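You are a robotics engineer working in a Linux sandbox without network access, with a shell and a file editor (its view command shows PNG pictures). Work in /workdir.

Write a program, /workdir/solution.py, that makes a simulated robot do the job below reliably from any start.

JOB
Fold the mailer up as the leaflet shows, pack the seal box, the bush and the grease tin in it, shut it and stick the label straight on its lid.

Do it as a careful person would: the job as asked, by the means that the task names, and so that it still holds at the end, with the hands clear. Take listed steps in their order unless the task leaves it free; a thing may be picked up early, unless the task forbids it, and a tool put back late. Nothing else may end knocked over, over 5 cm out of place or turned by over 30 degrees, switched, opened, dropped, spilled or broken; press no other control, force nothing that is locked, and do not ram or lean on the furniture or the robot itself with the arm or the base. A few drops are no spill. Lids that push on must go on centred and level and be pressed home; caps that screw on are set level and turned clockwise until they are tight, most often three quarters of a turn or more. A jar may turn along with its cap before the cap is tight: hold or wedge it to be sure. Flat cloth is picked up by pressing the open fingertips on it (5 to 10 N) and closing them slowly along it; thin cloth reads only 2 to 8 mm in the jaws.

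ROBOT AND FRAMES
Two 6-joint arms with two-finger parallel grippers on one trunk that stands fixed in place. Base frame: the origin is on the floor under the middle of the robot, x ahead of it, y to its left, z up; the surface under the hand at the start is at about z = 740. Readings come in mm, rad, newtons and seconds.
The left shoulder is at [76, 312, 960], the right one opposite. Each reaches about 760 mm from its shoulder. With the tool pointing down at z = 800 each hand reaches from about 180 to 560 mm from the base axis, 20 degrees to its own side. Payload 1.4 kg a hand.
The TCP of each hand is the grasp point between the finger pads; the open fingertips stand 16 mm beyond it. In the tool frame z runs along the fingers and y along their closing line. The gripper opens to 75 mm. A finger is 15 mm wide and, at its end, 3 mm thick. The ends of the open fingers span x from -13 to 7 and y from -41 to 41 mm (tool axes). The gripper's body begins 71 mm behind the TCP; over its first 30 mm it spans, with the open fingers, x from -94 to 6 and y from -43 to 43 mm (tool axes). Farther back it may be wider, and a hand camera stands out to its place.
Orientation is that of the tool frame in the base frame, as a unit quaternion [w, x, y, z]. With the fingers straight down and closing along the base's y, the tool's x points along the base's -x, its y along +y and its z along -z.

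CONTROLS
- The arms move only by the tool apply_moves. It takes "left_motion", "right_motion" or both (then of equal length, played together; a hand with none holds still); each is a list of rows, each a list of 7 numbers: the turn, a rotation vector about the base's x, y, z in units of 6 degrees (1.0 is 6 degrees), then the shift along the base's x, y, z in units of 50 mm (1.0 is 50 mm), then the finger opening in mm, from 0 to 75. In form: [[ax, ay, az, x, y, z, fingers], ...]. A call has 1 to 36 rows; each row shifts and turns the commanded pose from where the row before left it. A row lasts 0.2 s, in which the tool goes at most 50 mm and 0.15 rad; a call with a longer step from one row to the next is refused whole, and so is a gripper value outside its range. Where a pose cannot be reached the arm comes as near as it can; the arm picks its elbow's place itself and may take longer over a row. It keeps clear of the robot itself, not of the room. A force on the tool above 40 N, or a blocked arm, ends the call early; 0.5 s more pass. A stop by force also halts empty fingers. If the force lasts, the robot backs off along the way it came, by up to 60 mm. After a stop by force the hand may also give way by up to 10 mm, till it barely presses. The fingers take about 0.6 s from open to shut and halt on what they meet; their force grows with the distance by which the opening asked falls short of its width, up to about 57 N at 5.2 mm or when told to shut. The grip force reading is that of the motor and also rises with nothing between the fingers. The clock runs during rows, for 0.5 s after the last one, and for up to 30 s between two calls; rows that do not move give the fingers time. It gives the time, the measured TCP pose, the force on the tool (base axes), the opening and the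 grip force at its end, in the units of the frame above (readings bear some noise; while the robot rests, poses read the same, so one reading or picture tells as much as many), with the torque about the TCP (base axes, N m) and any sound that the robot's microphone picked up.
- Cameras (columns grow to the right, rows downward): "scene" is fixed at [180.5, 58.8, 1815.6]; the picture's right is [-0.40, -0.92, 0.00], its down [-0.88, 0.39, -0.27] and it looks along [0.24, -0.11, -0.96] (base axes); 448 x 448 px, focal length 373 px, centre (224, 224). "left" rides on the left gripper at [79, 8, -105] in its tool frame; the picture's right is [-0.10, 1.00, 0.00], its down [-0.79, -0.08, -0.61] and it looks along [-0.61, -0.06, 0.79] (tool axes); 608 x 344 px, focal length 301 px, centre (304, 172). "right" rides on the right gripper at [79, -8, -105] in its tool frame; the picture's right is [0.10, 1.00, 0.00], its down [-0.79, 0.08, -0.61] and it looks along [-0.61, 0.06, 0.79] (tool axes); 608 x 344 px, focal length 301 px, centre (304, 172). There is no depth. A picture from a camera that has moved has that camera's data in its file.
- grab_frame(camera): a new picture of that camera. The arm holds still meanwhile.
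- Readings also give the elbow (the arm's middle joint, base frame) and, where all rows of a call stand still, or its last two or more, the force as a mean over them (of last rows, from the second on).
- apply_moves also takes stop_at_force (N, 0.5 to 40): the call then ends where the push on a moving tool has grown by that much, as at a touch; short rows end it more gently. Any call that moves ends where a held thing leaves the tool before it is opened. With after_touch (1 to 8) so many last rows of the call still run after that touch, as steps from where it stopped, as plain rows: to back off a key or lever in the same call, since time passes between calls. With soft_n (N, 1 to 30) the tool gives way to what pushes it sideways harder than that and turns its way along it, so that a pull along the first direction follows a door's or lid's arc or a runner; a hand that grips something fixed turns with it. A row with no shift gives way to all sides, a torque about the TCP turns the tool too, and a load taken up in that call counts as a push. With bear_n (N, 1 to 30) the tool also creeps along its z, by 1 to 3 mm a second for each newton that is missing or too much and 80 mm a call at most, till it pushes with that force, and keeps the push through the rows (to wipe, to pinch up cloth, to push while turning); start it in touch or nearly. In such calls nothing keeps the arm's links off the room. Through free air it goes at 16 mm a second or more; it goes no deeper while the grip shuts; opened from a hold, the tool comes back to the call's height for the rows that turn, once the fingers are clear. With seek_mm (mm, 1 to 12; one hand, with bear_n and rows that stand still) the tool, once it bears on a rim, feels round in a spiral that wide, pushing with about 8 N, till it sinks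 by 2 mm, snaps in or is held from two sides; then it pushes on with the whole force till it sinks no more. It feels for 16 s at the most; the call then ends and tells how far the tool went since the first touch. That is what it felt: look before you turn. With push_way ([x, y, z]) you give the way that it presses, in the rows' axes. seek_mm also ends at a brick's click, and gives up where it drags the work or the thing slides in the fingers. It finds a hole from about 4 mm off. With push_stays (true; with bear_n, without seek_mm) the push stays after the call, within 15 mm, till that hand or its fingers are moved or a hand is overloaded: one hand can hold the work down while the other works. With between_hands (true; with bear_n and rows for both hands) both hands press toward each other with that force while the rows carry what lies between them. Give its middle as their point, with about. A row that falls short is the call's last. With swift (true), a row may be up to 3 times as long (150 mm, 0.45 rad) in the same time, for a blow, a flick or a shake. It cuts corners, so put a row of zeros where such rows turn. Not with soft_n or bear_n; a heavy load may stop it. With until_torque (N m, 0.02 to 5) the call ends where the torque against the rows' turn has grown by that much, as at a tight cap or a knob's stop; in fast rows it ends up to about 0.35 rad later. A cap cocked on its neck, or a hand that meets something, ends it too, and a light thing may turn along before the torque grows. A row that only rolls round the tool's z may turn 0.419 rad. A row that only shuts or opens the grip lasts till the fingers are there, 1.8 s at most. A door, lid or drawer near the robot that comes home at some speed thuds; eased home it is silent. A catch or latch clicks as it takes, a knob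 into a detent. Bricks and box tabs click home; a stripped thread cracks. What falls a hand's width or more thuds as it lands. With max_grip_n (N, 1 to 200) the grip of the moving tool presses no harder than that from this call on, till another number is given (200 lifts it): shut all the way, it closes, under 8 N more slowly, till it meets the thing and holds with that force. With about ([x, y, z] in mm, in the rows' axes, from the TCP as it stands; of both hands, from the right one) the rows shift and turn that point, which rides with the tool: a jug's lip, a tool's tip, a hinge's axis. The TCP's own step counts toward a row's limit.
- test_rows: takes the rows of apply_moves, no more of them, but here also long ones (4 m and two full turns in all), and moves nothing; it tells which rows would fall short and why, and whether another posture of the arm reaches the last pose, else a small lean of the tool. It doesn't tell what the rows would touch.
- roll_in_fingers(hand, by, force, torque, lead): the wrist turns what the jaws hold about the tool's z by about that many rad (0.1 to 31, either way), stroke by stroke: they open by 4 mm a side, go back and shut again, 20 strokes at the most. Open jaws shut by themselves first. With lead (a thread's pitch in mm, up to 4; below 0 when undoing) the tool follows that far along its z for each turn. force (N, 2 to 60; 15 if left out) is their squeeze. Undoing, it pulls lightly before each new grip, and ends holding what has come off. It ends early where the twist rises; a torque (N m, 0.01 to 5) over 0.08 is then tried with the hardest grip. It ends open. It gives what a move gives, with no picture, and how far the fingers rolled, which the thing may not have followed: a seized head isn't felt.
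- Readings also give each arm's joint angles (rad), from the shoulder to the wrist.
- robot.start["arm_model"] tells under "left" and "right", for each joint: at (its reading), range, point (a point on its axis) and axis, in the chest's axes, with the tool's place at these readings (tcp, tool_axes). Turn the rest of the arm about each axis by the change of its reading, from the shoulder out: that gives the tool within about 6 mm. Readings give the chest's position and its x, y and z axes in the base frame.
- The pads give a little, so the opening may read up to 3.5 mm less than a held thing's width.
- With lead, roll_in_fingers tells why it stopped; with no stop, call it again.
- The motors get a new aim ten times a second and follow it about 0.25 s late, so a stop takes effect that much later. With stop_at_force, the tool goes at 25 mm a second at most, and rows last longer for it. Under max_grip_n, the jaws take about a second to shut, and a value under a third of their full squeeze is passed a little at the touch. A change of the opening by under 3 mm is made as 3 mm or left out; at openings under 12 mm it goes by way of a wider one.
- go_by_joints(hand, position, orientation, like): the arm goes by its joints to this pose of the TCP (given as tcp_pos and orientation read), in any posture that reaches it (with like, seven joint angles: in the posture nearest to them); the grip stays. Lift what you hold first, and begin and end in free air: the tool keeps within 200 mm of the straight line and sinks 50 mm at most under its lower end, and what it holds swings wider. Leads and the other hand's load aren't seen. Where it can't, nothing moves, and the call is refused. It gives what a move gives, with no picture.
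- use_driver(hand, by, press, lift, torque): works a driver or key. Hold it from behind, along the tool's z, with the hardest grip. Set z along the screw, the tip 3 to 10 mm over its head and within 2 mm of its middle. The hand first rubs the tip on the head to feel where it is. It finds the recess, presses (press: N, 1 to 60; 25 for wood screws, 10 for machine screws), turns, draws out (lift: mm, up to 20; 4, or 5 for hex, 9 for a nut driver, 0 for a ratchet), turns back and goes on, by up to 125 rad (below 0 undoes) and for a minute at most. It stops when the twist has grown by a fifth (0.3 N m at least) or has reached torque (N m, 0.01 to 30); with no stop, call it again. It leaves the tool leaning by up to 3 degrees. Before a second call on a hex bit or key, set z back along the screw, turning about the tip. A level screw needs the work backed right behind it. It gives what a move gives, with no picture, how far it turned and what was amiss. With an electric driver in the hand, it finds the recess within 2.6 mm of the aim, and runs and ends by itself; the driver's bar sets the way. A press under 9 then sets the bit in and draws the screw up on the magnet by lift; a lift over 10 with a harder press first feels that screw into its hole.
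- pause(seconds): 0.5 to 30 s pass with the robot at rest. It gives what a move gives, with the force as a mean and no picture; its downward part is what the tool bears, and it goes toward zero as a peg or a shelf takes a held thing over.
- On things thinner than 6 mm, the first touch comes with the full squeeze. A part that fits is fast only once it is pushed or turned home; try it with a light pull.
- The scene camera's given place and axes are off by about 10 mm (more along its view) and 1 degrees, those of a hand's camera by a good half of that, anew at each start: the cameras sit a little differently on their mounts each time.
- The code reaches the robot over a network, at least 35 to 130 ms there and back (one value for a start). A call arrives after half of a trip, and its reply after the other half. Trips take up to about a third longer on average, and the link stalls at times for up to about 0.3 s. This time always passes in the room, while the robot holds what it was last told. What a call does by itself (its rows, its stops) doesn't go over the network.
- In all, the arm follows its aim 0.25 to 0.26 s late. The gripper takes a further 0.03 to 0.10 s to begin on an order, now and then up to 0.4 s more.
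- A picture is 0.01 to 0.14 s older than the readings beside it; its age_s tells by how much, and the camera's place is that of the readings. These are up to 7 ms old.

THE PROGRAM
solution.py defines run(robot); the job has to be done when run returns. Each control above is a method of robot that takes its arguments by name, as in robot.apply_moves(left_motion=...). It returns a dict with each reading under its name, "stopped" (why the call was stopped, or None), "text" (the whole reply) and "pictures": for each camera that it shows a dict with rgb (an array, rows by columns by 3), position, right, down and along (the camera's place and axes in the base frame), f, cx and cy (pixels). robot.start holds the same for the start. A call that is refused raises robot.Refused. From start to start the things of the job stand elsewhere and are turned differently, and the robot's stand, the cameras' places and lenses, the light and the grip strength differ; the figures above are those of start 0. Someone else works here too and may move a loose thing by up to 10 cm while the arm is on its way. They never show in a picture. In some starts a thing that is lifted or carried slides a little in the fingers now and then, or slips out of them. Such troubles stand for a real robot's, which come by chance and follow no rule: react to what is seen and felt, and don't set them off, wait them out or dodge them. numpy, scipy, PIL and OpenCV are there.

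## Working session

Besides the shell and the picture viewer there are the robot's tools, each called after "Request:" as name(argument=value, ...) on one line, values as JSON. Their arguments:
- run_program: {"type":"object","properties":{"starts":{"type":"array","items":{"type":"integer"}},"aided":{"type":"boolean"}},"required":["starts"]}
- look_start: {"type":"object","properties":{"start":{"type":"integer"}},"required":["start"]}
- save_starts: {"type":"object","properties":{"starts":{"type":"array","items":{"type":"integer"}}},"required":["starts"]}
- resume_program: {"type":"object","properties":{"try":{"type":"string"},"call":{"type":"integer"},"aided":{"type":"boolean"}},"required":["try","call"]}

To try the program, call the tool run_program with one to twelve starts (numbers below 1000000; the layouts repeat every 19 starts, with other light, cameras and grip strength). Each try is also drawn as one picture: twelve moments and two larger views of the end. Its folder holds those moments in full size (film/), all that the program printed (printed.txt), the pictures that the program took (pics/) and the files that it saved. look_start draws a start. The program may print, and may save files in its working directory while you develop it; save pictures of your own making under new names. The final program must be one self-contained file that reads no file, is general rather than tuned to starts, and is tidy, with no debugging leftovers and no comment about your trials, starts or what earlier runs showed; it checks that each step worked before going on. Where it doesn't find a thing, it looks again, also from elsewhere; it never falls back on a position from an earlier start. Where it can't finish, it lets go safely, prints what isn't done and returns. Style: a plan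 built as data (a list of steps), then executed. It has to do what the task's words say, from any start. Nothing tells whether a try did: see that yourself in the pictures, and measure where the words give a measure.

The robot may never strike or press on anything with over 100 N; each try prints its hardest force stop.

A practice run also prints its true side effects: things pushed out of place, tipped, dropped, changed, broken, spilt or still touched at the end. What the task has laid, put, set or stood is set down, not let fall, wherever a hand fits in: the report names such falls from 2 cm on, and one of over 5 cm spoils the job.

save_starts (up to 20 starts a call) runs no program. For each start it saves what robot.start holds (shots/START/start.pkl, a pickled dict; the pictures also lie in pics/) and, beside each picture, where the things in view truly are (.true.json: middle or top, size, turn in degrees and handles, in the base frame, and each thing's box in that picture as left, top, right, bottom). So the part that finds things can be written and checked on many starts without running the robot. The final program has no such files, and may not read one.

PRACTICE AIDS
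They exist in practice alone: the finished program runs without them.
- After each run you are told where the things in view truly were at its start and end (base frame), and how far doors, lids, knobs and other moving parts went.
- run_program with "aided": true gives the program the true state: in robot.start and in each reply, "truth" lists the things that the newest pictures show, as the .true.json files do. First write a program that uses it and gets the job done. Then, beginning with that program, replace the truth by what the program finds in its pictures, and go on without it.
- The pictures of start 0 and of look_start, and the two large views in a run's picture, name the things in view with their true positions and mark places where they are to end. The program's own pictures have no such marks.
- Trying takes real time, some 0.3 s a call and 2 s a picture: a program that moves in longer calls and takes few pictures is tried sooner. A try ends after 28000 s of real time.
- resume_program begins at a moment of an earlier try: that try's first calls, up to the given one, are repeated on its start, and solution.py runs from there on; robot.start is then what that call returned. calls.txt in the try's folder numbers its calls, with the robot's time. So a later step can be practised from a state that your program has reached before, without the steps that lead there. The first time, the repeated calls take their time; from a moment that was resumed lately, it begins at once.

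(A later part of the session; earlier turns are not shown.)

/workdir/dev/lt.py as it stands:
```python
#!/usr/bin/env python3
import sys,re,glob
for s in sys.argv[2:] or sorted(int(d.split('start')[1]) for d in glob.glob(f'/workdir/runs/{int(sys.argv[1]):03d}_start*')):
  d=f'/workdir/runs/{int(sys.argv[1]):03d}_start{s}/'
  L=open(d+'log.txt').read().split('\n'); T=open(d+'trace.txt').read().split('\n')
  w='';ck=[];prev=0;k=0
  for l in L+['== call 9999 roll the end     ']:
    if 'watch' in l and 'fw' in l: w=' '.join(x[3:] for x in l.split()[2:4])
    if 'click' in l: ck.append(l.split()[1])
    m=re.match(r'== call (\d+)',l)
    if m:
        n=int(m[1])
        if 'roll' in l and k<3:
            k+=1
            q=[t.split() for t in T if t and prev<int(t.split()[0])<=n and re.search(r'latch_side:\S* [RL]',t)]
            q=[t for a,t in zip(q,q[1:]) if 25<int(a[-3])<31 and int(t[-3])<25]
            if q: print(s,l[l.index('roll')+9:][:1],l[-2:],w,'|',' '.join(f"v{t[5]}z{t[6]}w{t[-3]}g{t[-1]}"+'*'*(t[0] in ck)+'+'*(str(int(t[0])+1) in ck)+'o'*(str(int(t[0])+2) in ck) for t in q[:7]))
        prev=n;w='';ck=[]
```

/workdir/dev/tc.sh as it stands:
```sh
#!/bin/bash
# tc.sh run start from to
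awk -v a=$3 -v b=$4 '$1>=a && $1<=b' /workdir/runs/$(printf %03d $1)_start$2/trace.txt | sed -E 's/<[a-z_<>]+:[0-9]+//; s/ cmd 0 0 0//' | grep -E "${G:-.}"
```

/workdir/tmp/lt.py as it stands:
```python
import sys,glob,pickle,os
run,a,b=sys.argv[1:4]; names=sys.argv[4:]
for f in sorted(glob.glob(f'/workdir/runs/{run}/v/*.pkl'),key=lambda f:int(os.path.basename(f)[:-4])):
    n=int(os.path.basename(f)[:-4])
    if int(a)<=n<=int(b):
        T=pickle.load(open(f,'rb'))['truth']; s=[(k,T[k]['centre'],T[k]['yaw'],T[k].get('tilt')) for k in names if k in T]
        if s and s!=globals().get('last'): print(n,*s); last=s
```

```bash
cd /workdir && cat dev/src/2_things.py dev/src/9_plan.py
```

```text
# ---------------------------------------------------------------- the parts, the label and the table

# A part: the test for its colour, the height and size of what has that colour, its width in the jaws,
# and its place in the mailer with the hand's lean there.
Part = namedtuple("Part", "colour height size width force place lean")
PARTS = {
    "seal box": Part(lambda warm, yellow: (warm < -0.05) & (yellow < -0.16), 17, (59, 28), 46, 8, (37, 4), 36),
    "grease tin": Part(lambda warm, yellow: (warm < -0.2) & (yellow > 0.2), 15, (48, 47), 47, 13, (-38, 18), 39),
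    "bush": Part(lambda warm, yellow: (warm > -0.08) & (yellow > 0.44), 7.5, (37, 33), 26, 15, (-11, -24), 20),
}
LABEL_SIZE, FEEDER_HEIGHT = (90, 70), 75
MAP_CORNER, MAP_SIZE = vec(100, -700), (750, 1400)


def wood(view):
    """Where a view shows the bare table, which pales where it is overexposed."""
    (warm, yellow), glare = chroma(view.rgb), view.rgb > 250
    return ((warm > 0.02) | glare[..., 0]) & (warm < 0.3) & (yellow > 0.11 - 0.04 * glare[..., 1]) & (yellow < 0.5)


def from_above(view, image, height):
    """An image of this view laid on a level plane, at 1 px per mm with x to the right; nan where it is not seen."""
    lens = np.array([[view.focal, 0, view.centre[0]], [0, view.focal, view.centre[1]], [0, 0, 1]])
    plane = np.c_[np.eye(3)[:, :2], vec(*MAP_CORNER, TABLE + height) - view.place]
    steep = view.rays(np.indices(image.shape)[::-1].reshape(2, -1).T)[:, 2].reshape(image.shape) < -0.3
    return cv2.warpPerspective(np.where(steep & ~view.hidden, image, np.nan).astype(np.float32), lens @ view.axes.T @ plane,
                               MAP_SIZE, flags=cv2.INTER_LINEAR | cv2.WARP_INVERSE_MAP, borderValue=np.nan)


def disc(size):
    return cv2.getStructuringElement(cv2.MORPH_ELLIPSE, (size, size))


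def opened(mask, size):
    return cv2.morphologyEx(mask.astype(np.uint8), cv2.MORPH_OPEN, disc(size))


def patches(plan, size):
    """The wholly seen patches of a mask from above, holes filled and spurs cut off: middle, heading and sides."""
    def outlines(mask):
        found = cv2.findContours(mask, cv2.RETR_LIST, cv2.CHAIN_APPROX_NONE)[0]
        return [outline for outline in found if 0.3 < -cv2.contourArea(outline, True) / np.prod(size) < 2]

    mask = cv2.morphologyEx((plan > 0.5).astype(np.uint8), cv2.MORPH_CLOSE, disc(5))
    mask = cv2.drawContours(np.zeros_like(mask), outlines(mask), -1, 1, cv2.FILLED)
    mask = opened(mask, size[1] // 7 * 2 + 1)
    unseen = cv2.dilate(np.isnan(plan).astype(np.uint8), disc(5))
    for outline in outlines(mask):
        if unseen[outline[:, 0, 1], outline[:, 0, 0]].mean() < 0.05:
            _, sides, angle = cv2.minAreaRect(outline)
            moments = cv2.moments(cv2.convexHull(outline))
            yield (MAP_CORNER + vec(moments["m10"], moments["m01"]) / moments["m00"],
                   angle + 90 * (sides[1] > sides[0]), vec(max(sides), min(sides)) + 0.5)


def ring(middle, radius):
    angles = np.arange(0, 360, 10)
    return middle[:2] + radius * np.c_[cosd(angles), sind(angles)]


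def spot_part(name, views, possible=lambda middle: True):
    """Where a part lies, by the view that shows it best: x, y and the heading of its long side; None if none does."""
    part, found = PARTS[name], []
    for view in views:
        ground = from_above(view, wood(view) | (view.blueness[1] == 1), part.height)
        for middle, heading, sides in patches(from_above(view, part.colour(*chroma(view.rgb)), part.height), part.size):
            around = sample(ground, ring(middle, part.size[0] / 2 + 20) - MAP_CORNER, 0)
            misfit, sight = np.abs(sides / part.size - 1).max(), np.r_[middle, TABLE] - view.place
            if misfit < 0.33 and np.nansum(around) > 0.4 * np.isfinite(around).sum() + 1 and possible(middle):
                found.append((norm(sight) ** 2 / -sight[2] * (0.15 + misfit), vec(*middle, heading)))
    return min(found, key=lambda entry: entry[0])[1] if found else None


def area_inside(name, mailer, view):
    """How many square mm of a part's top the view shows within the open mailer, where the light is bluer."""
    part, (warm, yellow) = PARTS[name], chroma(view.rgb)
    pale = (abs(warm) < 0.2) & (abs(yellow + 0.07) < 0.18) & (view.rgb.min(2) > 60) & (view.blueness[1] == 0)
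    mask = pale if name == "seal box" else part.colour(warm, yellow + 0.18 * (warm < -0.2))
    points = block(np.arange(-78, 79, 2), np.arange(-48, 49, 2), (CARD + part.height,)) @ mailer.axes.T + mailer.origin
    points = points[mailer.depth(view.place, unit(points - view.place)) > norm(points - view.place)]
    return 4 * np.nansum(sample(opened(mask, 2), view.project(points), 0))


def spot_label(views):
    """Where the views best show a white label on a dark feeder amid bare wood: x, y and turn; None if nowhere."""
    def masks(view):
        bare = wood(view)
        red, _, blue = np.median(view.rgb[bare], 0) if bare.any() else (0, 0, 255)
        return (view.rgb.min(2) > min(1.35 * blue, 240),
                (view.rgb[..., 0] < 0.7 * red) & ~bare & (view.blueness[1] != 1), bare)

    plans = np.array([[from_above(view, mask, FEEDER_HEIGHT)[::4, ::4].copy() for mask in masks(view)] for view in views])
    shares, found = np.nansum(plans, 0) / (np.isfinite(plans).sum(0) + 0.2), []
    for turn in range(-145, -34, 5):
        u, v = np.moveaxis((np.indices((81, 81)).T - 40) * 4 @ rz(turn)[:2, :2], 2, 0)
        label = (abs(u) < 35) & (abs(v) < 45)
        zones = label, (abs(u) < 55) & (abs(v - 38) < 55) & ~label, abs(np.hypot(u, v - 30) - 115) < 10
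        merit = np.prod([cv2.filter2D(share, -1, zone / zone.sum()) for share, zone in zip(shares, zones)], 0)
        _, best, _, spot = cv2.minMaxLoc(merit)
        found.append((best, *(MAP_CORNER + 4 * vec(*spot)), turn))
    merit, *place = max(found)
    return vec(*place) if merit > 0.1 else None


def fit_label(view, middle, axes):
    """By how much (x, y, turn) the label is seen off this pose, and the share of its outline that bears it out."""
    unprinted = cv2.morphologyEx(view.rgb, cv2.MORPH_CLOSE, disc(7)) + 8.0
    white, tint = np.where(view.hidden, np.nan, unprinted.min(2)), np.log(unprinted[..., 0] / unprinted[..., 2])
    half = vec(*LABEL_SIZE[::-1], 0) / 2
    normals = np.repeat([(1, 0, 0), (0, 1, 0), (-1, 0, 0), (0, -1, 0)], 16, 0)
    tangents = np.cross(UP, normals)
    rim = (normals + tangents * np.tile(np.linspace(-0.85, 0.85, 16), 4)[:, None]) * half
    within = view.project(middle + 0.6 * rim @ axes.T)
    neutral = abs(tint - np.nanmedian(np.r_[sample(tint, within), 0]).clip(-0.25, 0.25)) < 0.15
    paper = white > np.where(neutral, 0.5, 0.75) * np.nanpercentile(np.r_[sample(white, within), 100], 80)
    x = np.zeros(3)

    def project(points, x):
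        return view.project(middle + (*x[:2], 0) + points @ (rz(x[2]) @ axes).T)

    for reach in (24, 12, 6, 3):
        pixels, across = outward(lambda points: project(points, x), rim, tangents, normals)
        found, drop = find_edges(white, paper, pixels, across, reach)
        good = np.nan_to_num(drop) > 0.2
        x = least_squares(lambda x: np.r_[((project(rim, x) - found) * across).sum(1)[good], x * 0.05],
                          x, loss="cauchy", f_scale=reach / 4).x
    return x, good.mean()


def feeder_points(label, front):
    """Points that fill the feeder under a label at this place, from this far along the label on."""
    points = block(np.arange(-58, 59, 3), np.arange(front, 95, 3), np.arange(FEEDER_HEIGHT, 40, -5))
    return points @ rz(label[2]).T + (*label[:2], TABLE)


class Table:
    """What is fixed about the work: the table's front edge, all that stands on it, and the robot's trunk."""

    GRID = 5

    def __init__(self, views, loose, label):
        """Maps where the views show no bare wood, but for the `loose` points, which belong to the job's things."""
        plan = reduce(np.fmax, (from_above(view, wood(view), 0) for view in views))
        bare = opened(plan > 0.5, 15) > 0
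        covered = np.zeros(bare.shape, np.uint8)
        for point in (loose - MAP_CORNER).astype(int).tolist():
            cv2.circle(covered, point, 22, 1, cv2.FILLED)
        lines = np.arange(250, MAP_SIZE[1] - 250)
        first = bare[lines].argmax(1)
        edge = (np.c_[first, lines] + MAP_CORNER)[bare[lines, first] & (covered[lines, first] == 0)]
        self.edge = least_squares(lambda line: np.polyval(line, edge[:, 1]) - edge[:, 0], (0, np.median(edge[:, 0])),
                                  loss="cauchy", f_scale=5).x
        inward = self.behind_edge(np.indices(MAP_SIZE).T + MAP_CORNER)
        taken = opened(np.isfinite(plan) & ~bare & (covered == 0) & (inward > 10), 25)
        depth = cv2.distanceTransform(taken, cv2.DIST_L2, 5)[::self.GRID, ::self.GRID].T
        heights = np.arange(0, 300, self.GRID)
        solid = heights < np.maximum(1.5 * depth, (depth > 0) * (FEEDER_HEIGHT + 2))[..., None]
        self.shape = np.array(solid.shape)
        for zone in TRUNK_ZONES:
            solid[tuple(slice(low, high + 1) for low, high in self.cells(zone))] = True
        solid[self.cells(feeder_points(label, -LABEL_SIZE[0] / 2))] = True
        self.gaps = (distance_transform_edt(~solid) * self.GRID).clip(0, 99).astype(np.uint8)

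    def cells(self, points):
        cells = ((points - (*MAP_CORNER, TABLE)) / self.GRID + 0.5).clip(0, self.shape - 1).astype(int)
        return tuple(np.moveaxis(cells, -1, 0))

    def gap(self, points):
        """How far the nearest of these points stays from all that is fixed."""
        return self.gaps[self.cells(points)].min(-1).astype(float)

    def behind_edge(self, points):
        return points[..., 0] - np.polyval(self.edge, points[..., 1])




# ---------------------------------------------------------------- the plan

# A step: its action with the arguments for each way to do it, the angles at which it usually leaves the creases
# that it turns, the test that it has worked, and what to rehearse for it where that is not the action itself.
Step = namedtuple("Step", "title action ways creases check sketch", defaults=(None,))
EITHER, MOST_TRIES = (RIGHT, LEFT), 8


def fold(title, least, creases, action, sides, *arguments):
    """A step that has worked if the first of its creases is seen at `least` degrees or more."""
    return Step(title, action, [(side, *arguments) for side in sides], creases,
                lambda cell: cell.mailer.folds[next(iter(creases))] >= least)


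def ear_step(side, end):
    ear = f"{NAME[side]} {end} ear"
    return fold(f"fold the {ear} in", 78, {ear: 96, end + " wall": 66}, crease_ear, [side], end)


def wall_steps(side):
    outer, top, inner, wing = (f"{NAME[side]} {panel}" for panel in ("outer wall", "wall top", "inner wall", "lid wing"))
    return [fold(f"raise the {outer}", 35, {outer: 50, top: 8, inner: 1, wing: 0, "front wall": 72 if side == RIGHT else 88},
                 raise_side, [side]),
            Step(f"roll the {inner} in", roll_side, [(side,)], {**rolled_in(side), wing: 0, "front wall": 88, "back wall": 88},
                 lambda cell: cell.clicked and side in cell.mailer.walled)]


PLAN = [
    fold("bend the back wall up", 6, {"back wall": 12, "right back ear": 2, "left back ear": 2},
         bend_up, EITHER, *BACK_EDGE, 35),
    fold("lift the back wall", 32, {"back wall": 40, "right lid wing": 5, "left lid wing": 5}, lift_back_wall, EITHER[::-1]),
    fold("crease the back wall", 55, {"back wall": 78}, crease_back_wall, EITHER[::-1]),
    fold("bend the front wall up", 6, {"front wall": 11}, bend_up, EITHER, *FRONT_EDGE, 26),
    fold("bend the front wall further", 14, {"front wall": 17}, bend_up, EITHER, *FRONT_EDGE, 26),
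    fold("crease the front wall", 55, {"front wall": 78}, crease_front_wall, EITHER),
    *(ear_step(side, end) for side in EITHER for end in ("back", "front")),
    *wall_steps(RIGHT),
    *wall_steps(LEFT),
    *(Step(f"pack the {name}", pack, [(name,)], {}, partial(packed, name=name), put_in) for name in PARTS),
    *(fold(f"fold the {name} lid wing in", 80, {name + " lid wing": 90}, crease_wing, [side])
      for side, name in NAME.items()),
    fold("fold the tuck flap in", 60, {"tuck flap": 68, "lid": -14}, crease_tuck, EITHER),
    Step("shut the lid", shut_lid, [(RIGHT,), (LEFT,)], {"lid": 90, "tuck flap": 89}, lid_shut),
    Step("lay the label on the lid", bring_label, [()], {}, partial(labelled, most_shift=40, most_turn=20), sketch_label),
    Step("press the label on straight", smooth_label, [()], {}, partial(labelled, most_shift=15, most_turn=6)),
]


def back_off(cell):
    """Puts back a part that is held, lets go of the card, and draws the hands clear."""
    if cell.held_part:
        side, name, grasp = cell.held_part
        cell.travel({side: raised(grasp._replace(grip=0), 40)})
        set_down(cell, side, grasp, 30)
        cell.parts[name] = vec(*grasp.tip[:2], np.degrees(np.arctan2(grasp.axes[1, 0], grasp.axes[0, 0])))
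    for side, arm in cell.arms.items():
        loose = Way(*arm.pose(), 0 if cell.holds(side) else min(arm.width + 18, 75), pace=15)
        retreats = [loose._replace(tip=withdrawn(loose, back).tip + (ahead, -side * out, up)) for back, ahead, out, up
                    in ((45, 0, 0, 45), (20, 10, 0, 70), (0, 30, 0, 70), (0, 30, 0, 30), (0, 10, 50, 50))]
        if loose.tip[2] < TABLE + 190 or cell.arms_gap({}) < 30:
            retreat = max(retreats, key=lambda way: min(arm.room(way), cell.arms_gap({side: way}) - 22, 8))
            for ways in [loose._replace(grip=arm.goal.grip)], [loose] * 4, [retreat]:
                with suppress(Trouble):
                    cell.move({side: ways}, grip_force=200 if ways[0].grip > arm.width else None)


@contextmanager
def recovering(cell, title):
    """Reports trouble within, or a fit that has found too little to go by, and backs off."""
    try:
        yield
    except (Trouble, ValueError) as trouble:
        print(f"{title}: {trouble}")
        back_off(cell)


def look_round(cell):
    """Calibrates the arms, finds the job's things and maps the table; from other poses again if that fails."""
    for variant in range(3):
        with recovering(cell, "look round"):
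            views = calibrate(cell, variant)
            label, parts = spot_label(views), {name: spot_part(name, views) for name in PARTS}
            for name, place in ("label", label), *parts.items():
                if place is None:
                    raise Trouble(f"the {name} is not to be seen")
            loose = np.concatenate([cell.mailer.surface(10)[:, :2]] + [part_rim(*part) for part in parts.items()])
            cell.label, cell.parts, cell.table = label, parts, Table(views, loose, label)
            return
    raise Trouble("the things of the job have not all been found")


def attempt(cell, steps):
    """Does the first of these steps and tells whether it has worked. If not, the way and place are noted."""
    step, arguments = steps[0], steps[0].ways[0]
    with recovering(cell, step.title):
        arguments = make_room(cell, steps)
        step.action(cell, *arguments)
    place = cell.mailer.place
    for _ in range(3):
        with recovering(cell, step.title):
            cell.look(step.creases)
            if step.check(cell):
                return True
            cell.failures.append((arguments, place))
            return False
    raise Trouble(f"it is not to be seen how the try to {step.title} went")


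def undone(cell, step, later):
    """Whether a step's first crease, on which a later step builds, has come much of the way back."""
    return any(name in later.creases and cell.mailer.folds[name] < min(0.75 * angle, 48)
               for name, angle in list(step.creases.items())[:1])


def carry_out(cell, to_do):
    """Works off a list of steps. One that fails is tried again, after those before it that have come undone."""
    failures = defaultdict(list)
    while to_do:
        step = to_do[0]
        cell.failures = failures[step.title]
        if step.creases and step.check(cell) or attempt(cell, to_do):
            del to_do[0]
        elif len(cell.failures) == MOST_TRIES:
            raise Trouble(f"{MOST_TRIES} tries to {step.title} have failed")
        else:
            to_do[:0] = [earlier for earlier in PLAN[:PLAN.index(step)] if undone(cell, earlier, step)]


def run(robot):
    cell, to_do = Cell(robot), list(PLAN)
    try:
        look_round(cell)
        rehearse(cell, PLAN)
        carry_out(cell, to_do)
    except Exception as trouble:
        print(f"Stopped: {trouble}. Not done: {'; '.join(step.title for step in to_do)}.")
        with suppress(Trouble):
            back_off(cell)
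    with suppress(Trouble):
        cell.park(RIGHT, LEFT)
```

```bash
cd /workdir && V='^=.*ok|ready|^off|aim|aside|click|raised in|detour|watch| slide |lid fit|tight . look home 0' W=200 dev/lg.py 119 139:745:790 | head -70; ls runs/119_start139/v | tail -40 | tr '\n' ' '; cat dev/x9.py | head -120
```

```text
#### 139 
749 at [465 92 -80] err [-2 0 0] sh 0.9 fw=89/89 bw=91/90 l=91/84 tf=/86
750 go () [34]
753 label fit [-2 0 2] 0.98
!! 757 [stopped in row 2 (right hand): held thing left tool
766 label fit [8 -2 -3] 0.09
lay label on lid: label is not in fingers
782 label fit [10 2 0] 0.11
=782 t=1486 lay label on lid FAILED
783 go () [34]
786 label fit [7 6 8] 0.64
945.pkl 945_scene.png 948.pkl 948_left.png 951.pkl 951_right.png 952.pkl 952_left.png 954.pkl 954_right.png 955.pkl 955_left.png 956.pkl 956_scene.png 959.pkl 959_left.png 962.pkl 962_right.png 963.pkl 963_left.png 965.pkl 965_right.png 966.pkl 966_left.png 967.pkl 967_scene.png 970.pkl 970_left.png 982.pkl 982_right.png 983.pkl 983_left.png 985.pkl 985_right.png 986.pkl 986_left.png 987.pkl 987_scene.png 999.pkl 999_right.png CELL=[None]; TRUST=[0]
def judged_look(cell,ranges=(),shift=0):
    if DRY:
        cell.home(); cell.travel({side: cell.abreast(side) for side in NAME}); cell.clicked=True; cell.views=[0]; cell.mailer=cell.mailer.changed(shift+np.random.randn(3)*(2,2,.7),{k:np.float64(a) for k,a in {**cell.mailer.folds,**dict(ranges)}.items()}); return
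    _look(cell,ranges,shift); cell.scene_view(); T=cell.robot.recent(); m=T.get('mailer'); M=cell.mailer
    if not m: return
    p=vec(*m['centre'][:2],m['yaw']); e=M.place-p-cell.off-np.r_[np.cross(UP*np.radians(cell.off[2]),np.r_[p[:2]-cell.p0[:2],0])[:2],0]
    tf={k:T['mailer '+k]['now'] for k in M.folds if 'mailer '+k in T}
    bad={k:a for k,a in tf.items() if abs(a-M.folds[k])>(14 if k[-3:]in('ear','top') or 'inner' in k else 8)}; far=norm(e[:2])>9 or abs(e[2])>3
    say('  ',cell.robot.n,'at',p.astype(int),'err',e,'share',round(SHARE[0],2),' '.join(f'{short(k)}={tf.get(k,-99):.0f}/{M.folds[k]:.0f}' for k in M.folds if k in bad or k in(ranges or{}) or abs(tf.get(k,0)-cell.seen.get(k,0))>6 and k in tf),'BAD'*bool(bad or far))
    cell.seen.update(tf)
    if TRUST[0]: cell.mailer=M.changed(-e*far,bad)
Cell.look=judged_look
SHARE=[0]; _track=track
def track(*a): r=_track(*a); SHARE[0]=r[1]; return r
STEP=[None]; _attempt=attempt
def attempt(c,steps):
    STEP[0]=steps[0]; r=_attempt(c,steps); save(c,steps[0].title+' '+('ok' if r else 'FAILED')); return r
_mr=make_room
def make_room(c,steps):
    a=_mr(c,steps); say('  ',c.robot.n,'go',a[:1],[int(n.rooms(c,c.mailer.place[None])[0]) for n in c.needs[steps[0].title]]); return a
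_slide=slide
def slide(c,p): say('  ',c.robot.n,'slide',c.mailer.place.round(),p); _slide(c,p)
_ma=move_aside
def move_aside(c,k): p=c.parts[k]; _ma(c,k); say('  ',c.robot.n,'aside',k,p.round(),c.parts[k])
_cal=calibrate
def calibrate(c,k):
    CELL[0]=c; v=_cal(c,k); m=c.robot.truth.get('mailer'); c.seen={}
    if m: c.p0=vec(*m['centre'][:2],m['yaw']); c.off=c.mailer.place-c.p0; say('off',c.off)
    return v
_re=rehearse
def rehearse(c,p): _re(c,p); save(c,'ready')
def print(*a,**k): __import__('builtins').print(*a,**dict(k,file=LOG,flush=True))
_run=run
_print=print
def print(*a,**k):
    _print(*a,**k); e=sys.exc_info()[1]
    if e and not isinstance(e,Trouble): import traceback; _print('EXC',*traceback.format_exc().split('\n')[-8:])
@guard
def run(robot): _run(Spy(robot))
_T=Trouble.__init__
def _ti(s,*a):
    _T(s,*a); import inspect; say('   raised in',[f'{f.function}:{f.lineno}' for f in inspect.stack()[1:7] if f.function not in('traced','traced2','_move')])
Trouble.__init__=_ti
_w=Cell.watch
def loud_watch(c,f,rg=None):
    if DRY: return Rehearsal.watch(c,f)
    r=_w(c,f,rg); T=c.robot.recent(); say('  ',c.robot.n,'watch',*[f"{short(k)}={T.get('mailer '+k,{}).get('now',-99):.1f}/{r.folds[k]:.1f}" for k in (rg or('front wall','back wall'))],'w',*[round(a.width) for a in c.arms.values()],r.place-c.mailer.place); return r
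Cell.watch=loud_watch
_route=route
def route(c,s,g):
    t=time.time(); r=_route(c,s,g)
    a=c.arms[s]; P=obstacles(c); G=[round(hand_gap(Way(*a.pose(q),max(w,a.width*c.holds(s))),P)) for q,w,_ in a.sample(r,True)]
    if min(G)<6: say('  ',c.robot.n,'tight',NAME[s][0],sys._getframe(3).f_code.co_name,sys._getframe(2).f_code.co_name,np.argmin(G),len(G),min(G))
    if len(r)>1 and not DRY: say('  ',c.robot.n,'detour',NAME[s][0],len(r)-1,sys._getframe(3).f_code.co_name,round(time.time()-t,1))
    return r
if DRY: support=lambda *a:vec(99,99)
if DRY: settle=lambda m,v,r:(0,m,v); likeness=lambda m,*a: m.folds['lid']
_fl=fit_label
def fit_label(v,m,a):
    r=_fl(v,m,a); c=CELL[0]; say('  ',c.robot.n,'label fit',r[0],round(r[1],2)); return r
_lc=Cell.look_closely
def loud_lc(c,s,creases=(),covers=()):
    v,m=_lc(c,s,creases,covers)
    if not DRY and c.mailer.folds['lid']>70: w=copy(v); w.hidden=v.hidden|v.covered(covers); say('  ',c.robot.n,'lid fit',m.place-c.mailer.place,v.place-v.read[0],support(m,[w]))
    return v,m
Cell.look_closely=loud_lc
_sp=slide_by_pressing
def slide_by_pressing(c,s):
    if c.mailer.folds['front wall']>50: say('  ',c.robot.n,'pressing slide')
    return _sp(c,s)
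```

```bash
cd /workdir && sed -n 1,336p dev/src/1_arm.py
```

```text
"""Fold a roll-end mailer, pack three parts in it, shut it and label it.

Lengths are in mm, forces in N and angles in degrees, but for the arms' joints (rad).
The mailer's own frame has its origin under the middle of its floor, u to the right,
v toward the lid and z up. Moves are written for its right side and mirrored for the left.
"""
import re
from collections import defaultdict, namedtuple
from contextlib import contextmanager, suppress
from copy import copy, deepcopy
from functools import cached_property, lru_cache, partial, reduce
from itertools import product

import cv2
import numpy as np
from scipy.ndimage import distance_transform_edt, map_coordinates
from scipy.optimize import least_squares
from scipy.sparse.csgraph import shortest_path
from scipy.spatial import ConvexHull, KDTree
from scipy.spatial.transform import Rotation

TABLE = 740.0
RIGHT, LEFT = 1, -1
NAME = {RIGHT: "right", LEFT: "left"}


class Trouble(Exception):
    """A step did not go as it should."""


# ---------------------------------------------------------------- geometry

def vec(*values):
    return np.array(values, float)


UP = vec(0, 0, 1)


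def sind(angle):
    return np.sin(np.radians(angle))


def cosd(angle):
    return np.cos(np.radians(angle))


def rx(angle):
    c, s = cosd(angle), sind(angle)
    return np.array([[1, 0, 0], [0, c, -s], [0, s, c]])


def ry(angle):
    c, s = cosd(angle), sind(angle)
    return np.array([[c, 0, s], [0, 1, 0], [-s, 0, c]])


def rz(angle):
    c, s = cosd(angle), sind(angle)
    return np.array([[c, -s, 0], [s, c, 0], [0, 0, 1]])


def rotation(vector):
    return Rotation.from_rotvec(vector, degrees=True).as_matrix()


def turn_of(matrix):
    return Rotation.from_matrix(matrix).as_rotvec(degrees=True)


def norm(vectors):
    return np.linalg.norm(vectors, axis=-1)


def unit(vectors):
    return vectors / (norm(vectors)[..., None] + 1e-9)


def wrap(angle, period=360):
    return (angle + period / 2) % period - period / 2


def attitude(head, lean=0, tilt=0):
    """Tool axes, fingers down, with the camera's side facing the heading `head`.

    `lean` moves the wrist toward that heading, `tilt` to the right of it, where the tool's +y is.
    """
    return rz(head) @ ry(lean) @ rx(tilt) @ np.diag([1.0, -1, -1])


# ---------------------------------------------------------------- arms

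# A waypoint: the point between the fingertips, the tool's axes, the opening,
# the wrench that the tool is to exert there, and the mm per row on the way to it.
Way = namedtuple("Way", "tip axes grip load pace", defaults=(np.zeros(6), 40))

TIP = vec(0, 0, 16)
FLANGE = vec(166.3, 0, -44)
TOOL_ON_FLANGE = np.array([[0, 0, 1.0], [0, 1, 0], [-1, 0, 0]])
JOINT_RANGE = np.array([[-2.58, 2.58], [-1.535, 2.059], [-1.30, 1.483],
                        [-1.535, 1.535], [-1.535, 1.535], [-2.059, 2.059]])
JOINT_STIFFNESS = vec(80, 60, 60, 12, 12, 10)
JOINT_LAG = np.radians([0.1, 0.3, 0.17, 0.3, 0.3, 0.2])
LINK_WEIGHTS = vec(1.5, 1, 0.45, 0.4, 0.7) * 9.81e-3
# Errors of an arm: joint offsets, sag per N m, and the camera's shift and turn on its mount.
ERROR_MEAN = np.r_[np.zeros(6), 0, 0.05, 0.17, 0.8, 0.5, 0, np.zeros(6)]
ERROR_SPREAD = np.r_[1.5, 1.5, 2, 3, 2, 2, 0.01, 0.08, 0.12, 0.3, 0.3, 0.01, 6, 5, 6, 0.6, 0.6, 0.6]
# Cross-sections of a finger from its end to its root: z, least x, thickness.
FINGER = [(16, -7, 3), (-12, -31, 9), (-57, -93, 21)]


def block(xs, ys, zs):
    return np.array(list(product(xs, ys, zs)), float)


TRUNK = block((0, 155), (-400, 400), (797, 848))
# The boxes round the trunk's shelf and the arms' columns that the robot keeps its hands out of.
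TRUNK_ZONES = vec([(0, -440, 787), (164, 440, 858)], [(0, 235, 850), (128, 365, 1020)], [(0, -365, 850), (128, -235, 1020)])
LINK_RADIUS, LINK_OFF_TRUNK = 36, 52


def hand_parts(grip):
    """Corners of the hand's convex parts in tool axes, from the point between the fingertips."""
    sections = [block((x, 7), (grip / 2, grip / 2 + thick), (z,)) for z, x, thick in FINGER]
    finger = [np.r_[a, b] for a, b in zip(sections, sections[1:])]
    parts = finger + [part * (1, -1, 1) for part in finger]
    half = max(43, grip / 2 + 22)
    parts += [block((-94, 7), (-half, half), (-57, -100)), block((-77, -11), (-33, 33), (-100, -200)),
              block((70, 104), (-21, 21), (-102, -136))]
    return [part - TIP for part in parts]


def filled(corners, steps):
    """Points on the lines between any two corners."""
    first, second = corners[np.array(np.triu_indices(len(corners), 1))]
    return np.concatenate([corners] + [first + (second - first) * k / steps for k in range(1, steps)])


@lru_cache
def hand_cloud(grip):
    return np.unique(np.concatenate([filled(part, 4) for part in hand_parts(grip)]), axis=0)


def hand_points(way):
    return hand_cloud(round(way.grip)) @ way.axes.T + way.tip


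@lru_cache
def hand_planes(grip):
    return [np.unique(ConvexHull(part).equations.round(4), axis=0) for part in hand_parts(grip)]


def hand_gap(way, points):
    """How far the hand stays from these points, up to 50 mm."""
    local = (points - way.tip) @ way.axes
    local = local[norm(local - (0, 0, -100)) < 200]
    return min((local @ planes[:, :3].T + planes[:, 3]).max(1).min(initial=50) for planes in hand_planes(round(way.grip)))


def trunk_gap(points):
    return np.maximum(TRUNK_ZONES[:, 0] - points[:, None], points[:, None] - TRUNK_ZONES[:, 1]).max(-1).min()


def joint_margin(joints):
    """How far the joints are from their limits; a stretched elbow counts as nearer, as it gains little reach."""
    margins = np.minimum(joints - JOINT_RANGE[:, 0], JOINT_RANGE[:, 1] - joints)
    return np.minimum(margins.min(-1), 0.7 * (joints[..., 2] - JOINT_RANGE[2, 0]) ** 2)


class Arm:
    """One arm: its kinematics, its calibrated errors and what it was last told."""

    def __init__(self, side, start):
        self.side, self.name = side, NAME[side]
        self.shoulder = vec(60, -300 * side, 960)
        self.errors, self.most_force = ERROR_MEAN.copy(), 30
        self.read(start)
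        self.restart()
        picture = start["pictures"][self.name]
        tcp, axes = self.sent
        self.camera_place = axes.T @ (picture["position"] - tcp)
        self.camera_axes = rotation(turn_of(axes.T @ np.c_[picture["right"], picture["down"], picture["along"]]))

    def chain(self, joints):
        """The TCP, the tool's axes, and a point and the direction of each joint's axis."""
        offsets = [(0, 0, 0), (20, 0, 0), (0, 0, 264), (245, 0, 60), (74, 0, 0), (0, 0, 0)]
        point, axes, points, directions = self.shoulder, np.eye(3), [], []
        for offset, axis, angle in zip(offsets, (2, 1, 1, 1, 2, 0), np.degrees(joints)):
            point = point + axes @ offset
            points.append(point)
            directions.append(axes[:, axis])
            axes = axes @ (rx, ry, rz)[axis](angle)
        return point + axes @ FLANGE, axes @ TOOL_ON_FLANGE, np.array(points), np.array(directions)

    def inverse(self, tcp, axes):
        """The joints for a pose of the TCP, or for an array of poses."""
        flange = axes @ TOOL_ON_FLANGE.T
        x, y, z = np.moveaxis(tcp - flange @ FLANGE - self.shoulder, -1, 0)
        swing, flange = np.arctan2(y, x), np.moveaxis(flange, (-2, -1), (0, 1))
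        ahead = np.cos(swing) * flange[0] + np.sin(swing) * flange[1]
        aside = np.cos(swing) * flange[1] - np.sin(swing) * flange[0]
        pitch = np.arctan2(-flange[2, 0], ahead[0])
        out, up = np.hypot(x, y) - 20 - 74 * np.cos(pitch), z + 74 * np.sin(pitch)
        forearm = np.hypot(245, 60)
        bend = np.arccos(np.clip((out ** 2 + up ** 2 - 264 ** 2 - forearm ** 2) / (2 * 264 * forearm), -1, 1))
        shoulder = np.arctan2(out, up) - np.arctan2(forearm * np.sin(bend), 264 + forearm * np.cos(bend))
        elbow = bend - np.arctan2(245, 60)
        return np.stack([swing, shoulder, elbow, pitch - shoulder - elbow,
                         np.arcsin(np.clip(aside[0], -1, 1)), np.arctan2(-aside[2], aside[1])], -1)

    def gravity(self, joints):
        _, axes, points, directions = self.chain(joints)
        centres = np.r_[(points[1:4] + points[2:5]) / 2, points[4] + np.outer((20, 75), axes[:, 2])]
        arms = np.array([LINK_WEIGHTS[j - 1:] @ (centres[j - 1:] - points[j]) for j in range(1, 6)])
        return np.r_[0, arms[:, 0] * directions[1:, 1] - arms[:, 1] * directions[1:, 0]]

    def deflection(self, torques, errors):
        return np.radians(errors[:6] + errors[6:12] * torques)

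    def joints_for(self, tip, axes):
        """The joint readings at which the fingertips truly have this pose."""
        true = joints = self.inverse(tip - axes @ TIP, axes)
        for _ in range(2):
            joints = true - self.deflection(self.gravity(joints), self.errors)
        return joints

    def pose(self, joints=None):
        """Where the fingertips truly are at these joint readings (default: the present ones)."""
        joints = self.joints if joints is None else joints
        tcp, axes = self.chain(joints + self.deflection(self.gravity(joints), self.errors))[:2]
        return tcp + axes @ TIP, axes

    def links(self, joints):
        """The middles of balls that fill the forearm and the wrist with its motor."""
        _, _, points, directions = self.chain(joints)
        return np.r_[np.linspace(points[2], points[3], 7)[2:], np.linspace(points[3], points[4], 3)[1:],
                     points[4] + np.outer((30, 60), directions[4])]

    def body(self, way):
        """Points on the hand, the wrist and the forearm at this waypoint."""
        balls = self.links(self.joints_for(way.tip, way.axes))[:, None] + LINK_RADIUS * unit(block(*[(-1, 0, 1)] * 3))
        return np.r_[hand_points(way), balls.reshape(-1, 3)]

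    def room(self, way):
        """How freely this pose is reached: the lesser of the gap to the trunk and 100 times the joints' margin."""
        joints = self.joints_for(way.tip, way.axes)
        return min(100 * joint_margin(joints), 100 * joint_margin(joints + self.wind_up(joints, way.load)),
                   trunk_gap(hand_points(way)) + 6, trunk_gap(hand_points(self.told(way))),
                   trunk_gap(self.links(joints)) - LINK_OFF_TRUNK)

    def link_gap(self, way, points):
        """How far the forearm and the wrist stay from these points, up to 50 mm."""
        return (norm(self.links(self.joints_for(way.tip, way.axes))[:, None] - points) - LINK_RADIUS).min(initial=50)

    def told(self, way):
        """The pose that the robot is told for this waypoint, and which it keeps clear of its trunk as if wide open."""
        joints = self.joints_for(way.tip, way.axes)
        tcp, axes = self.chain(joints + self.wind_up(joints, way.load))[:2]
        return Way(tcp + axes @ TIP, axes, 75)

    def camera(self, joints, torques, errors):
        tcp, axes = self.chain(joints + self.deflection(torques, errors))[:2]
        place, camera_axes = self.mount(errors)
        return tcp + axes @ place, axes @ camera_axes

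    def mount(self, errors):
        return self.camera_place + errors[12:15], self.camera_axes @ rotation(errors[15:18])

    def read(self, reply):
        q, s = reply[self.name + "_joint angles"], self.side
        rough = vec(s * q[0], q[1], q[3] - np.pi / 2, q[4], s * (np.pi / 2 - q[5]), s * q[6])
        self.joints = self.inverse(vec(*reply[self.name + "_tcp_pos"]), self.chain(rough)[1])
        self.width = reply[self.name + "_gripper_width"]
        self.force = vec(*reply[self.name + "_ft_force"])

    def restart(self):
        """Takes the measured pose as the commanded one, as the robot does after a stop."""
        self.aim, self.lag, self.load = self.joints, np.zeros(6), np.zeros(6)
        self.sent = self.chain(self.joints)[:2]
        self.goal = Way(*self.pose(), self.goal.grip if hasattr(self, "goal") else min(self.width, 75))

    def trim(self):
        """In free air: makes the next row correct most of what the arm fell short by."""
        miss = self.aim - self.joints
        share = 1.0 if np.abs(miss).max() > 0.02 else 0.6
        self.sent = self.chain(self.aim + self.lag - share * miss)[:2]

    def sample(self, ways, by_joints=False):
        """The path through these waypoints as (joints, opening, wrench), one for each row."""
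        samples, last, joints = [], self.goal, self.aim
        for way in ways:
            turn = turn_of(way.axes @ last.axes.T)
            end = self.joints_for(way.tip, way.axes)
            if by_joints:
                between = [self.chain(joints + (end - joints) * k)[:2] for k in np.linspace(0, 1, 9)]
                length = 8 * max(norm(b[0] - a[0]) for a, b in zip(between, between[1:]))
                angle = 8 * max(norm(turn_of(b[1] @ a[1].T)) for a, b in zip(between, between[1:]))
            else:
                length, angle = norm(way.tip - last.tip), norm(turn)
            count = int(np.ceil(max(1, length / way.pace, angle / min(6.5, way.pace / 3),
                                    norm((way.load - last.load)[:3]) / 3)))
            for k in np.arange(1, count + 1) / count:
                step = joints + (end - joints) * k if by_joints else self.joints_for(
                    last.tip + (way.tip - last.tip) * k, rotation(turn * k) @ last.axes)
                samples.append((step, last.grip + (way.grip - last.grip) * k,
                                last.load + (way.load - last.load) * k))
            last, joints = way, end
        return samples

    def levers(self, joints):
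        """The joints' torques for each unit of a wrench at the fingertips."""
        tcp, axes, points, directions = self.chain(joints)
        return np.c_[np.cross(directions, (tcp + axes @ TIP - points) / 1000), directions]

    def wind_up(self, joints, load):
        """How far the soft joints must be told to go on for the tool to exert this wrench."""
        return self.levers(joints) @ load / JOINT_STIFFNESS

    def shortfall(self):
        return self.goal.tip - self.pose()[0]

    def lacking_force(self):
        """The further force that would bring the fingertips to their goal."""
        levers = self.levers(self.joints)[:, :3]
        return np.linalg.solve(1000 * levers.T / JOINT_STIFFNESS @ levers + np.eye(3), self.shortfall())

    def row(self, joints, grip, load):
        self.lag = np.clip(self.lag + 2 * (joints - self.aim), -JOINT_LAG, JOINT_LAG)
        self.aim, self.load = joints, load * min(1, self.most_force / (norm(load[:3]) + 1e-9))
        tcp, axes = self.chain(joints + self.lag + self.wind_up(joints, self.load))[:2]
        turn, shift = turn_of(axes @ self.sent[1].T), tcp - self.sent[0]
        share = min(1, 8.5 / (norm(turn) + 1e-9), 49.5 / (norm(shift) + 1e-9))
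        self.sent = self.sent[0] + shift * share, rotation(turn * share) @ self.sent[1]
        return [float(x) for x in (*(turn * share / 6), *(shift * share / 50), np.clip(grip, 0, 75))]
```

```bash
cd /workdir && dev/tc.sh 119 139 750 760 | cut -c1-260; python3 tmp/lt.py 119_start139 750 760 'label' | cut -c1-200; echo; dev/tc.sh 119 138 $(grep -n 'label fit' runs/119_start138/log.txt | head -1 | awk '{print $2-2, $2+6}') | cut -c1-260; cat dev/harness.py | head -90
```

```text
750 travel:11 R at 152 -83 215 err 2 2 0 F 1 -4 -2 w 73 g 0
750 travel:11 L at -150 -85 216 err 0 0 1 F 0 -1 0 w 73 g 0
751 travel:11 L at -303 -102 190 err -2 0 0 F 0 -2 -1 w 0 g 42
752 travel:11 R at 430 -198 162 err -1 -3 -1 F 1 1 1 w 73 g 0
754 travel:11 R at 468 -233 137 err -1 1 1 F 1 0 0 w 26 g 0
755 take_label:7 R at 470 -234 93 err 0 1 1 F 0 0 -1 w 26 g 0
756 take_label:8 R at 452 -224 77 err 4 -3 2 F -3 2 -2 w 26 g 0
757 take_label:9 R at 448 -223 76 err 1 -2 1 F 1 1 -1 w 0 g 44
759 press_anew:11 R at 447 -220 76 err 0 1 1 F 0 0 0 w 0 g 45
759 press_anew:11 L at -302 -103 190 err 0 -1 0 F 0 0 0 w 0 g 42
760 take_label:9 R at 447 -220 76 err 0 1 1 F 0 -1 -1 w 0 g 45
753 ('label', [356.0, -367.0, 815.0], -59.0, 0)

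640 travel:11 L at -392 -72 188 err 0 -3 -2 F 0 1 0 w 0 g 42
641 travel:11 R at 456 8 138 err 0 0 0 F 1 1 0 w 75 g 0
643 travel:11 R at 447 15 125 err -1 -1 0 F 1 1 0 w 26 g 0
644 take_label:7 R at 446 13 81 err 0 -1 0 F 0 1 -2 w 26 g 0
645 take_label:8 R at 463 35 75 err 0 0 0 F 0 1 -1 w 26 g 0
646 take_label:9 R at 464 37 80 err 0 2 5 F 0 0 -2 w 0 g 19
647 take_label:11 R at 469 44 133 err -1 2 -2 F -1 -1 2 w 0 g 20
648 travel:11 R at 21 -24 141 err -2 0 0 F 0 0 0 w 0 g 20
# ---- dev harness
import os,sys,pickle,time
np.set_printoptions(precision=1,suppress=True,linewidth=200)
DRY='fake.py' in sys.argv[0]
LOG=open('log.txt','a') if os.path.exists('.link') else sys.stdout
def say(*a): print(*a,file=LOG,flush=True)
def short(n): return ''.join(w[0] for w in n.split())
class Spy:
    def __init__(s,robot,n=0): s.robot=robot; s.n=n; s.start=robot.start; s.Refused=robot.Refused; s.truth={}; s.last=robot.start
    def recent(s): return {k:t for k,t in s.truth.items() if s.n-t['n']<3}
    def __getattr__(s,k):
        def f(**kw):
            r=getattr(s.robot,k)(**kw); s.n+=1
            s.fresh={t['name']:dict(t,n=s.n) for t in r.get('truth') or []}; s.truth.update(s.fresh)
            if k!='grab_frame': s.last=r
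            ex=[l for l in r.get('text','').split('\n') if l and not l.startswith(('left_','right_','t:','chest','left joints allow','right joints allow','stops so far'))]
            if ex and k!='grab_frame': say('  !!',s.n,str(ex)[:230])
            return r
        return f
_view,_scene=Cell.view,Cell.scene_view
def keep(cell,v,tag):
    if os.path.exists('.link'):
        os.makedirs('v',exist_ok=True); n=cell.robot.n
        pickle.dump(dict(v=dict(v.__dict__,rgb=None,hidden=np.packbits(v.hidden)),tag=tag,m=(cell.mailer.place,cell.mailer.folds),truth=cell.robot.fresh),open(f'v/{n:03d}.pkl','wb')); cv2.imwrite(f'v/{n:03d}_{tag}.png',v.rgb[...,::-1])
    return v
Cell.view=lambda c,s:keep(c,_view(c,s),NAME[s]); Cell.scene_view=lambda c:keep(c,_scene(c),'scene')
def freeze(o):
    if isinstance(o,Way): return ('Way',tuple(o))
    if type(o).__name__ in('Arm','Mailer','Table','View','Needs'): return ('obj',type(o).__name__,freeze(o.__dict__))
    if isinstance(o,dict): return {k:freeze(v) for k,v in o.items()}
    if isinstance(o,(list,tuple)): return ('seq',[freeze(v) for v in o])
    return o
def thaw(o):
    if isinstance(o,tuple):
        if o[0]=='Way': return Way(*o[1])
        if o[0]=='seq': return [thaw(v) for v in o[1]]
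        x=object.__new__(globals()[o[1]]); x.__dict__.update(thaw(o[2])); return x
    return {k:thaw(v) for k,v in o.items()} if isinstance(o,dict) else o
def save(cell,tag=''):
    os.makedirs('st',exist_ok=True); pickle.dump(freeze({k:v for k,v in cell.__dict__.items() if k not in('robot','views')}),open(f'st/{cell.robot.n}.pkl','wb')); cell.__dict__.pop('dev',0)
    say(f'== call {cell.robot.n} t={cell.robot.last["t"]:.0f}',tag)
def resume(robot,run,n,st='*'):
    import glob
    c=object.__new__(Cell); c.__dict__.update(thaw(pickle.load(open(glob.glob(f'/workdir/runs/{run:03d}_start{st}/st/{n}.pkl')[0],'rb')))); c.robot=Spy(robot,n); c.views=[]; c.__dict__.setdefault('failures',[]); c.__dict__.setdefault('gains',dict(left=1.,right=1.,scene=1.))
    if DRY: robot.adopt(c)
    return c
def now(cell,*names):
    T=cell.robot.fresh; return {short(k[7:]):round(t['now']) for k,t in T.items() if 'now' in t and (k[7:] in names if names else abs(t['now'])>1.5)}
def show(cell,side,tag=''):
    a=cell.arms[side]; M=cell.mailer.axes.T; t,R=a.pose()
    say('  ',cell.robot.n,tag,a.name[0],'at',(M@(a.goal.tip-cell.mailer.origin)).round().astype(int),'err',M@(t-a.goal.tip),'F',M@a.force,'cmd',M@a.goal.load[:3],'w',round(a.width),now(cell))
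def compare(cell):
    m=cell.robot.truth.get('mailer')
    if m: say('  ',cell.robot.n,'pose',cell.mailer.place,'-truth',cell.mailer.place-(*m['centre'][:2],m['yaw']),{short(k):(round(a),round(cell.robot.recent().get('mailer '+k,{}).get('now',-99))) for k,a in cell.mailer.folds.items() if abs(a)>3 or abs(cell.robot.recent().get('mailer '+k,{}).get('now',0))>3})

_look=Cell.look
def sync(cell):
    if DRY: return
    cell.scene_view(); T=cell.robot.recent(); m=T['mailer']; p=vec(*m['centre'][:2],m['yaw'])
    if not hasattr(cell,'off'): cell.off=cell.mailer.place-p
    cell.mailer=Mailer(p+cell.off,{k:T.get('mailer '+k,{}).get('now',a) for k,a in cell.mailer.folds.items()})
    say('  ',cell.robot.n,'at',p,{short(k):round(a) for k,a in cell.mailer.folds.items() if abs(a)>1.5})
def truth_look(cell,ranges=None,span=None):
    cell.home()
    if DRY: cell.mailer=cell.mailer.changed(folds={k:(a+b)/2 for k,(a,b) in (ranges or {}).items()}); return cell.mailer.folds
    for s in NAME: cell.view(s)
    sync(cell); return cell.mailer.folds
def stepwise(cell,side,ways,n,tag=''):
    for k in range(0,len(ways),n): _move(cell,{side:ways[k:k+n]}); show(cell,side,tag)
_move=_plain=Cell.move
TRACE=[0]; SNAP=[0]
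def traced(cell,paths,*a,**k):
    if DRY and os.environ.get('FAST'): return _plain(cell,paths,*a,**k)
    if DRY: return _move(cell,paths,*a,**k)
    if TRACE[0] and len(paths)==1 and len(list(paths.values())[0])>8:
        (s,w),=paths.items(); return stepwise(cell,s,w,TRACE[0])
    _move(cell,paths,*a,**k)
    if TRACE[0]:
        for s in paths:
            if cell.arms[s].goal.load.any():
                show(cell,s)
                if SNAP[0]: cell.view(s)
Cell.move=traced

_aim=Cell.aim
def loud_aim(cell,side,*a):
    if DRY: return cell.side(side)
    f=_aim(cell,side,*a); say('   aim',NAME[side][0],cell.mailer.axes.T@(f.origin-cell.mailer.origin),turn_of(f.turn@cell.side(side).turn.T)[2].round(1)); return f
Cell.aim=loud_aim
```

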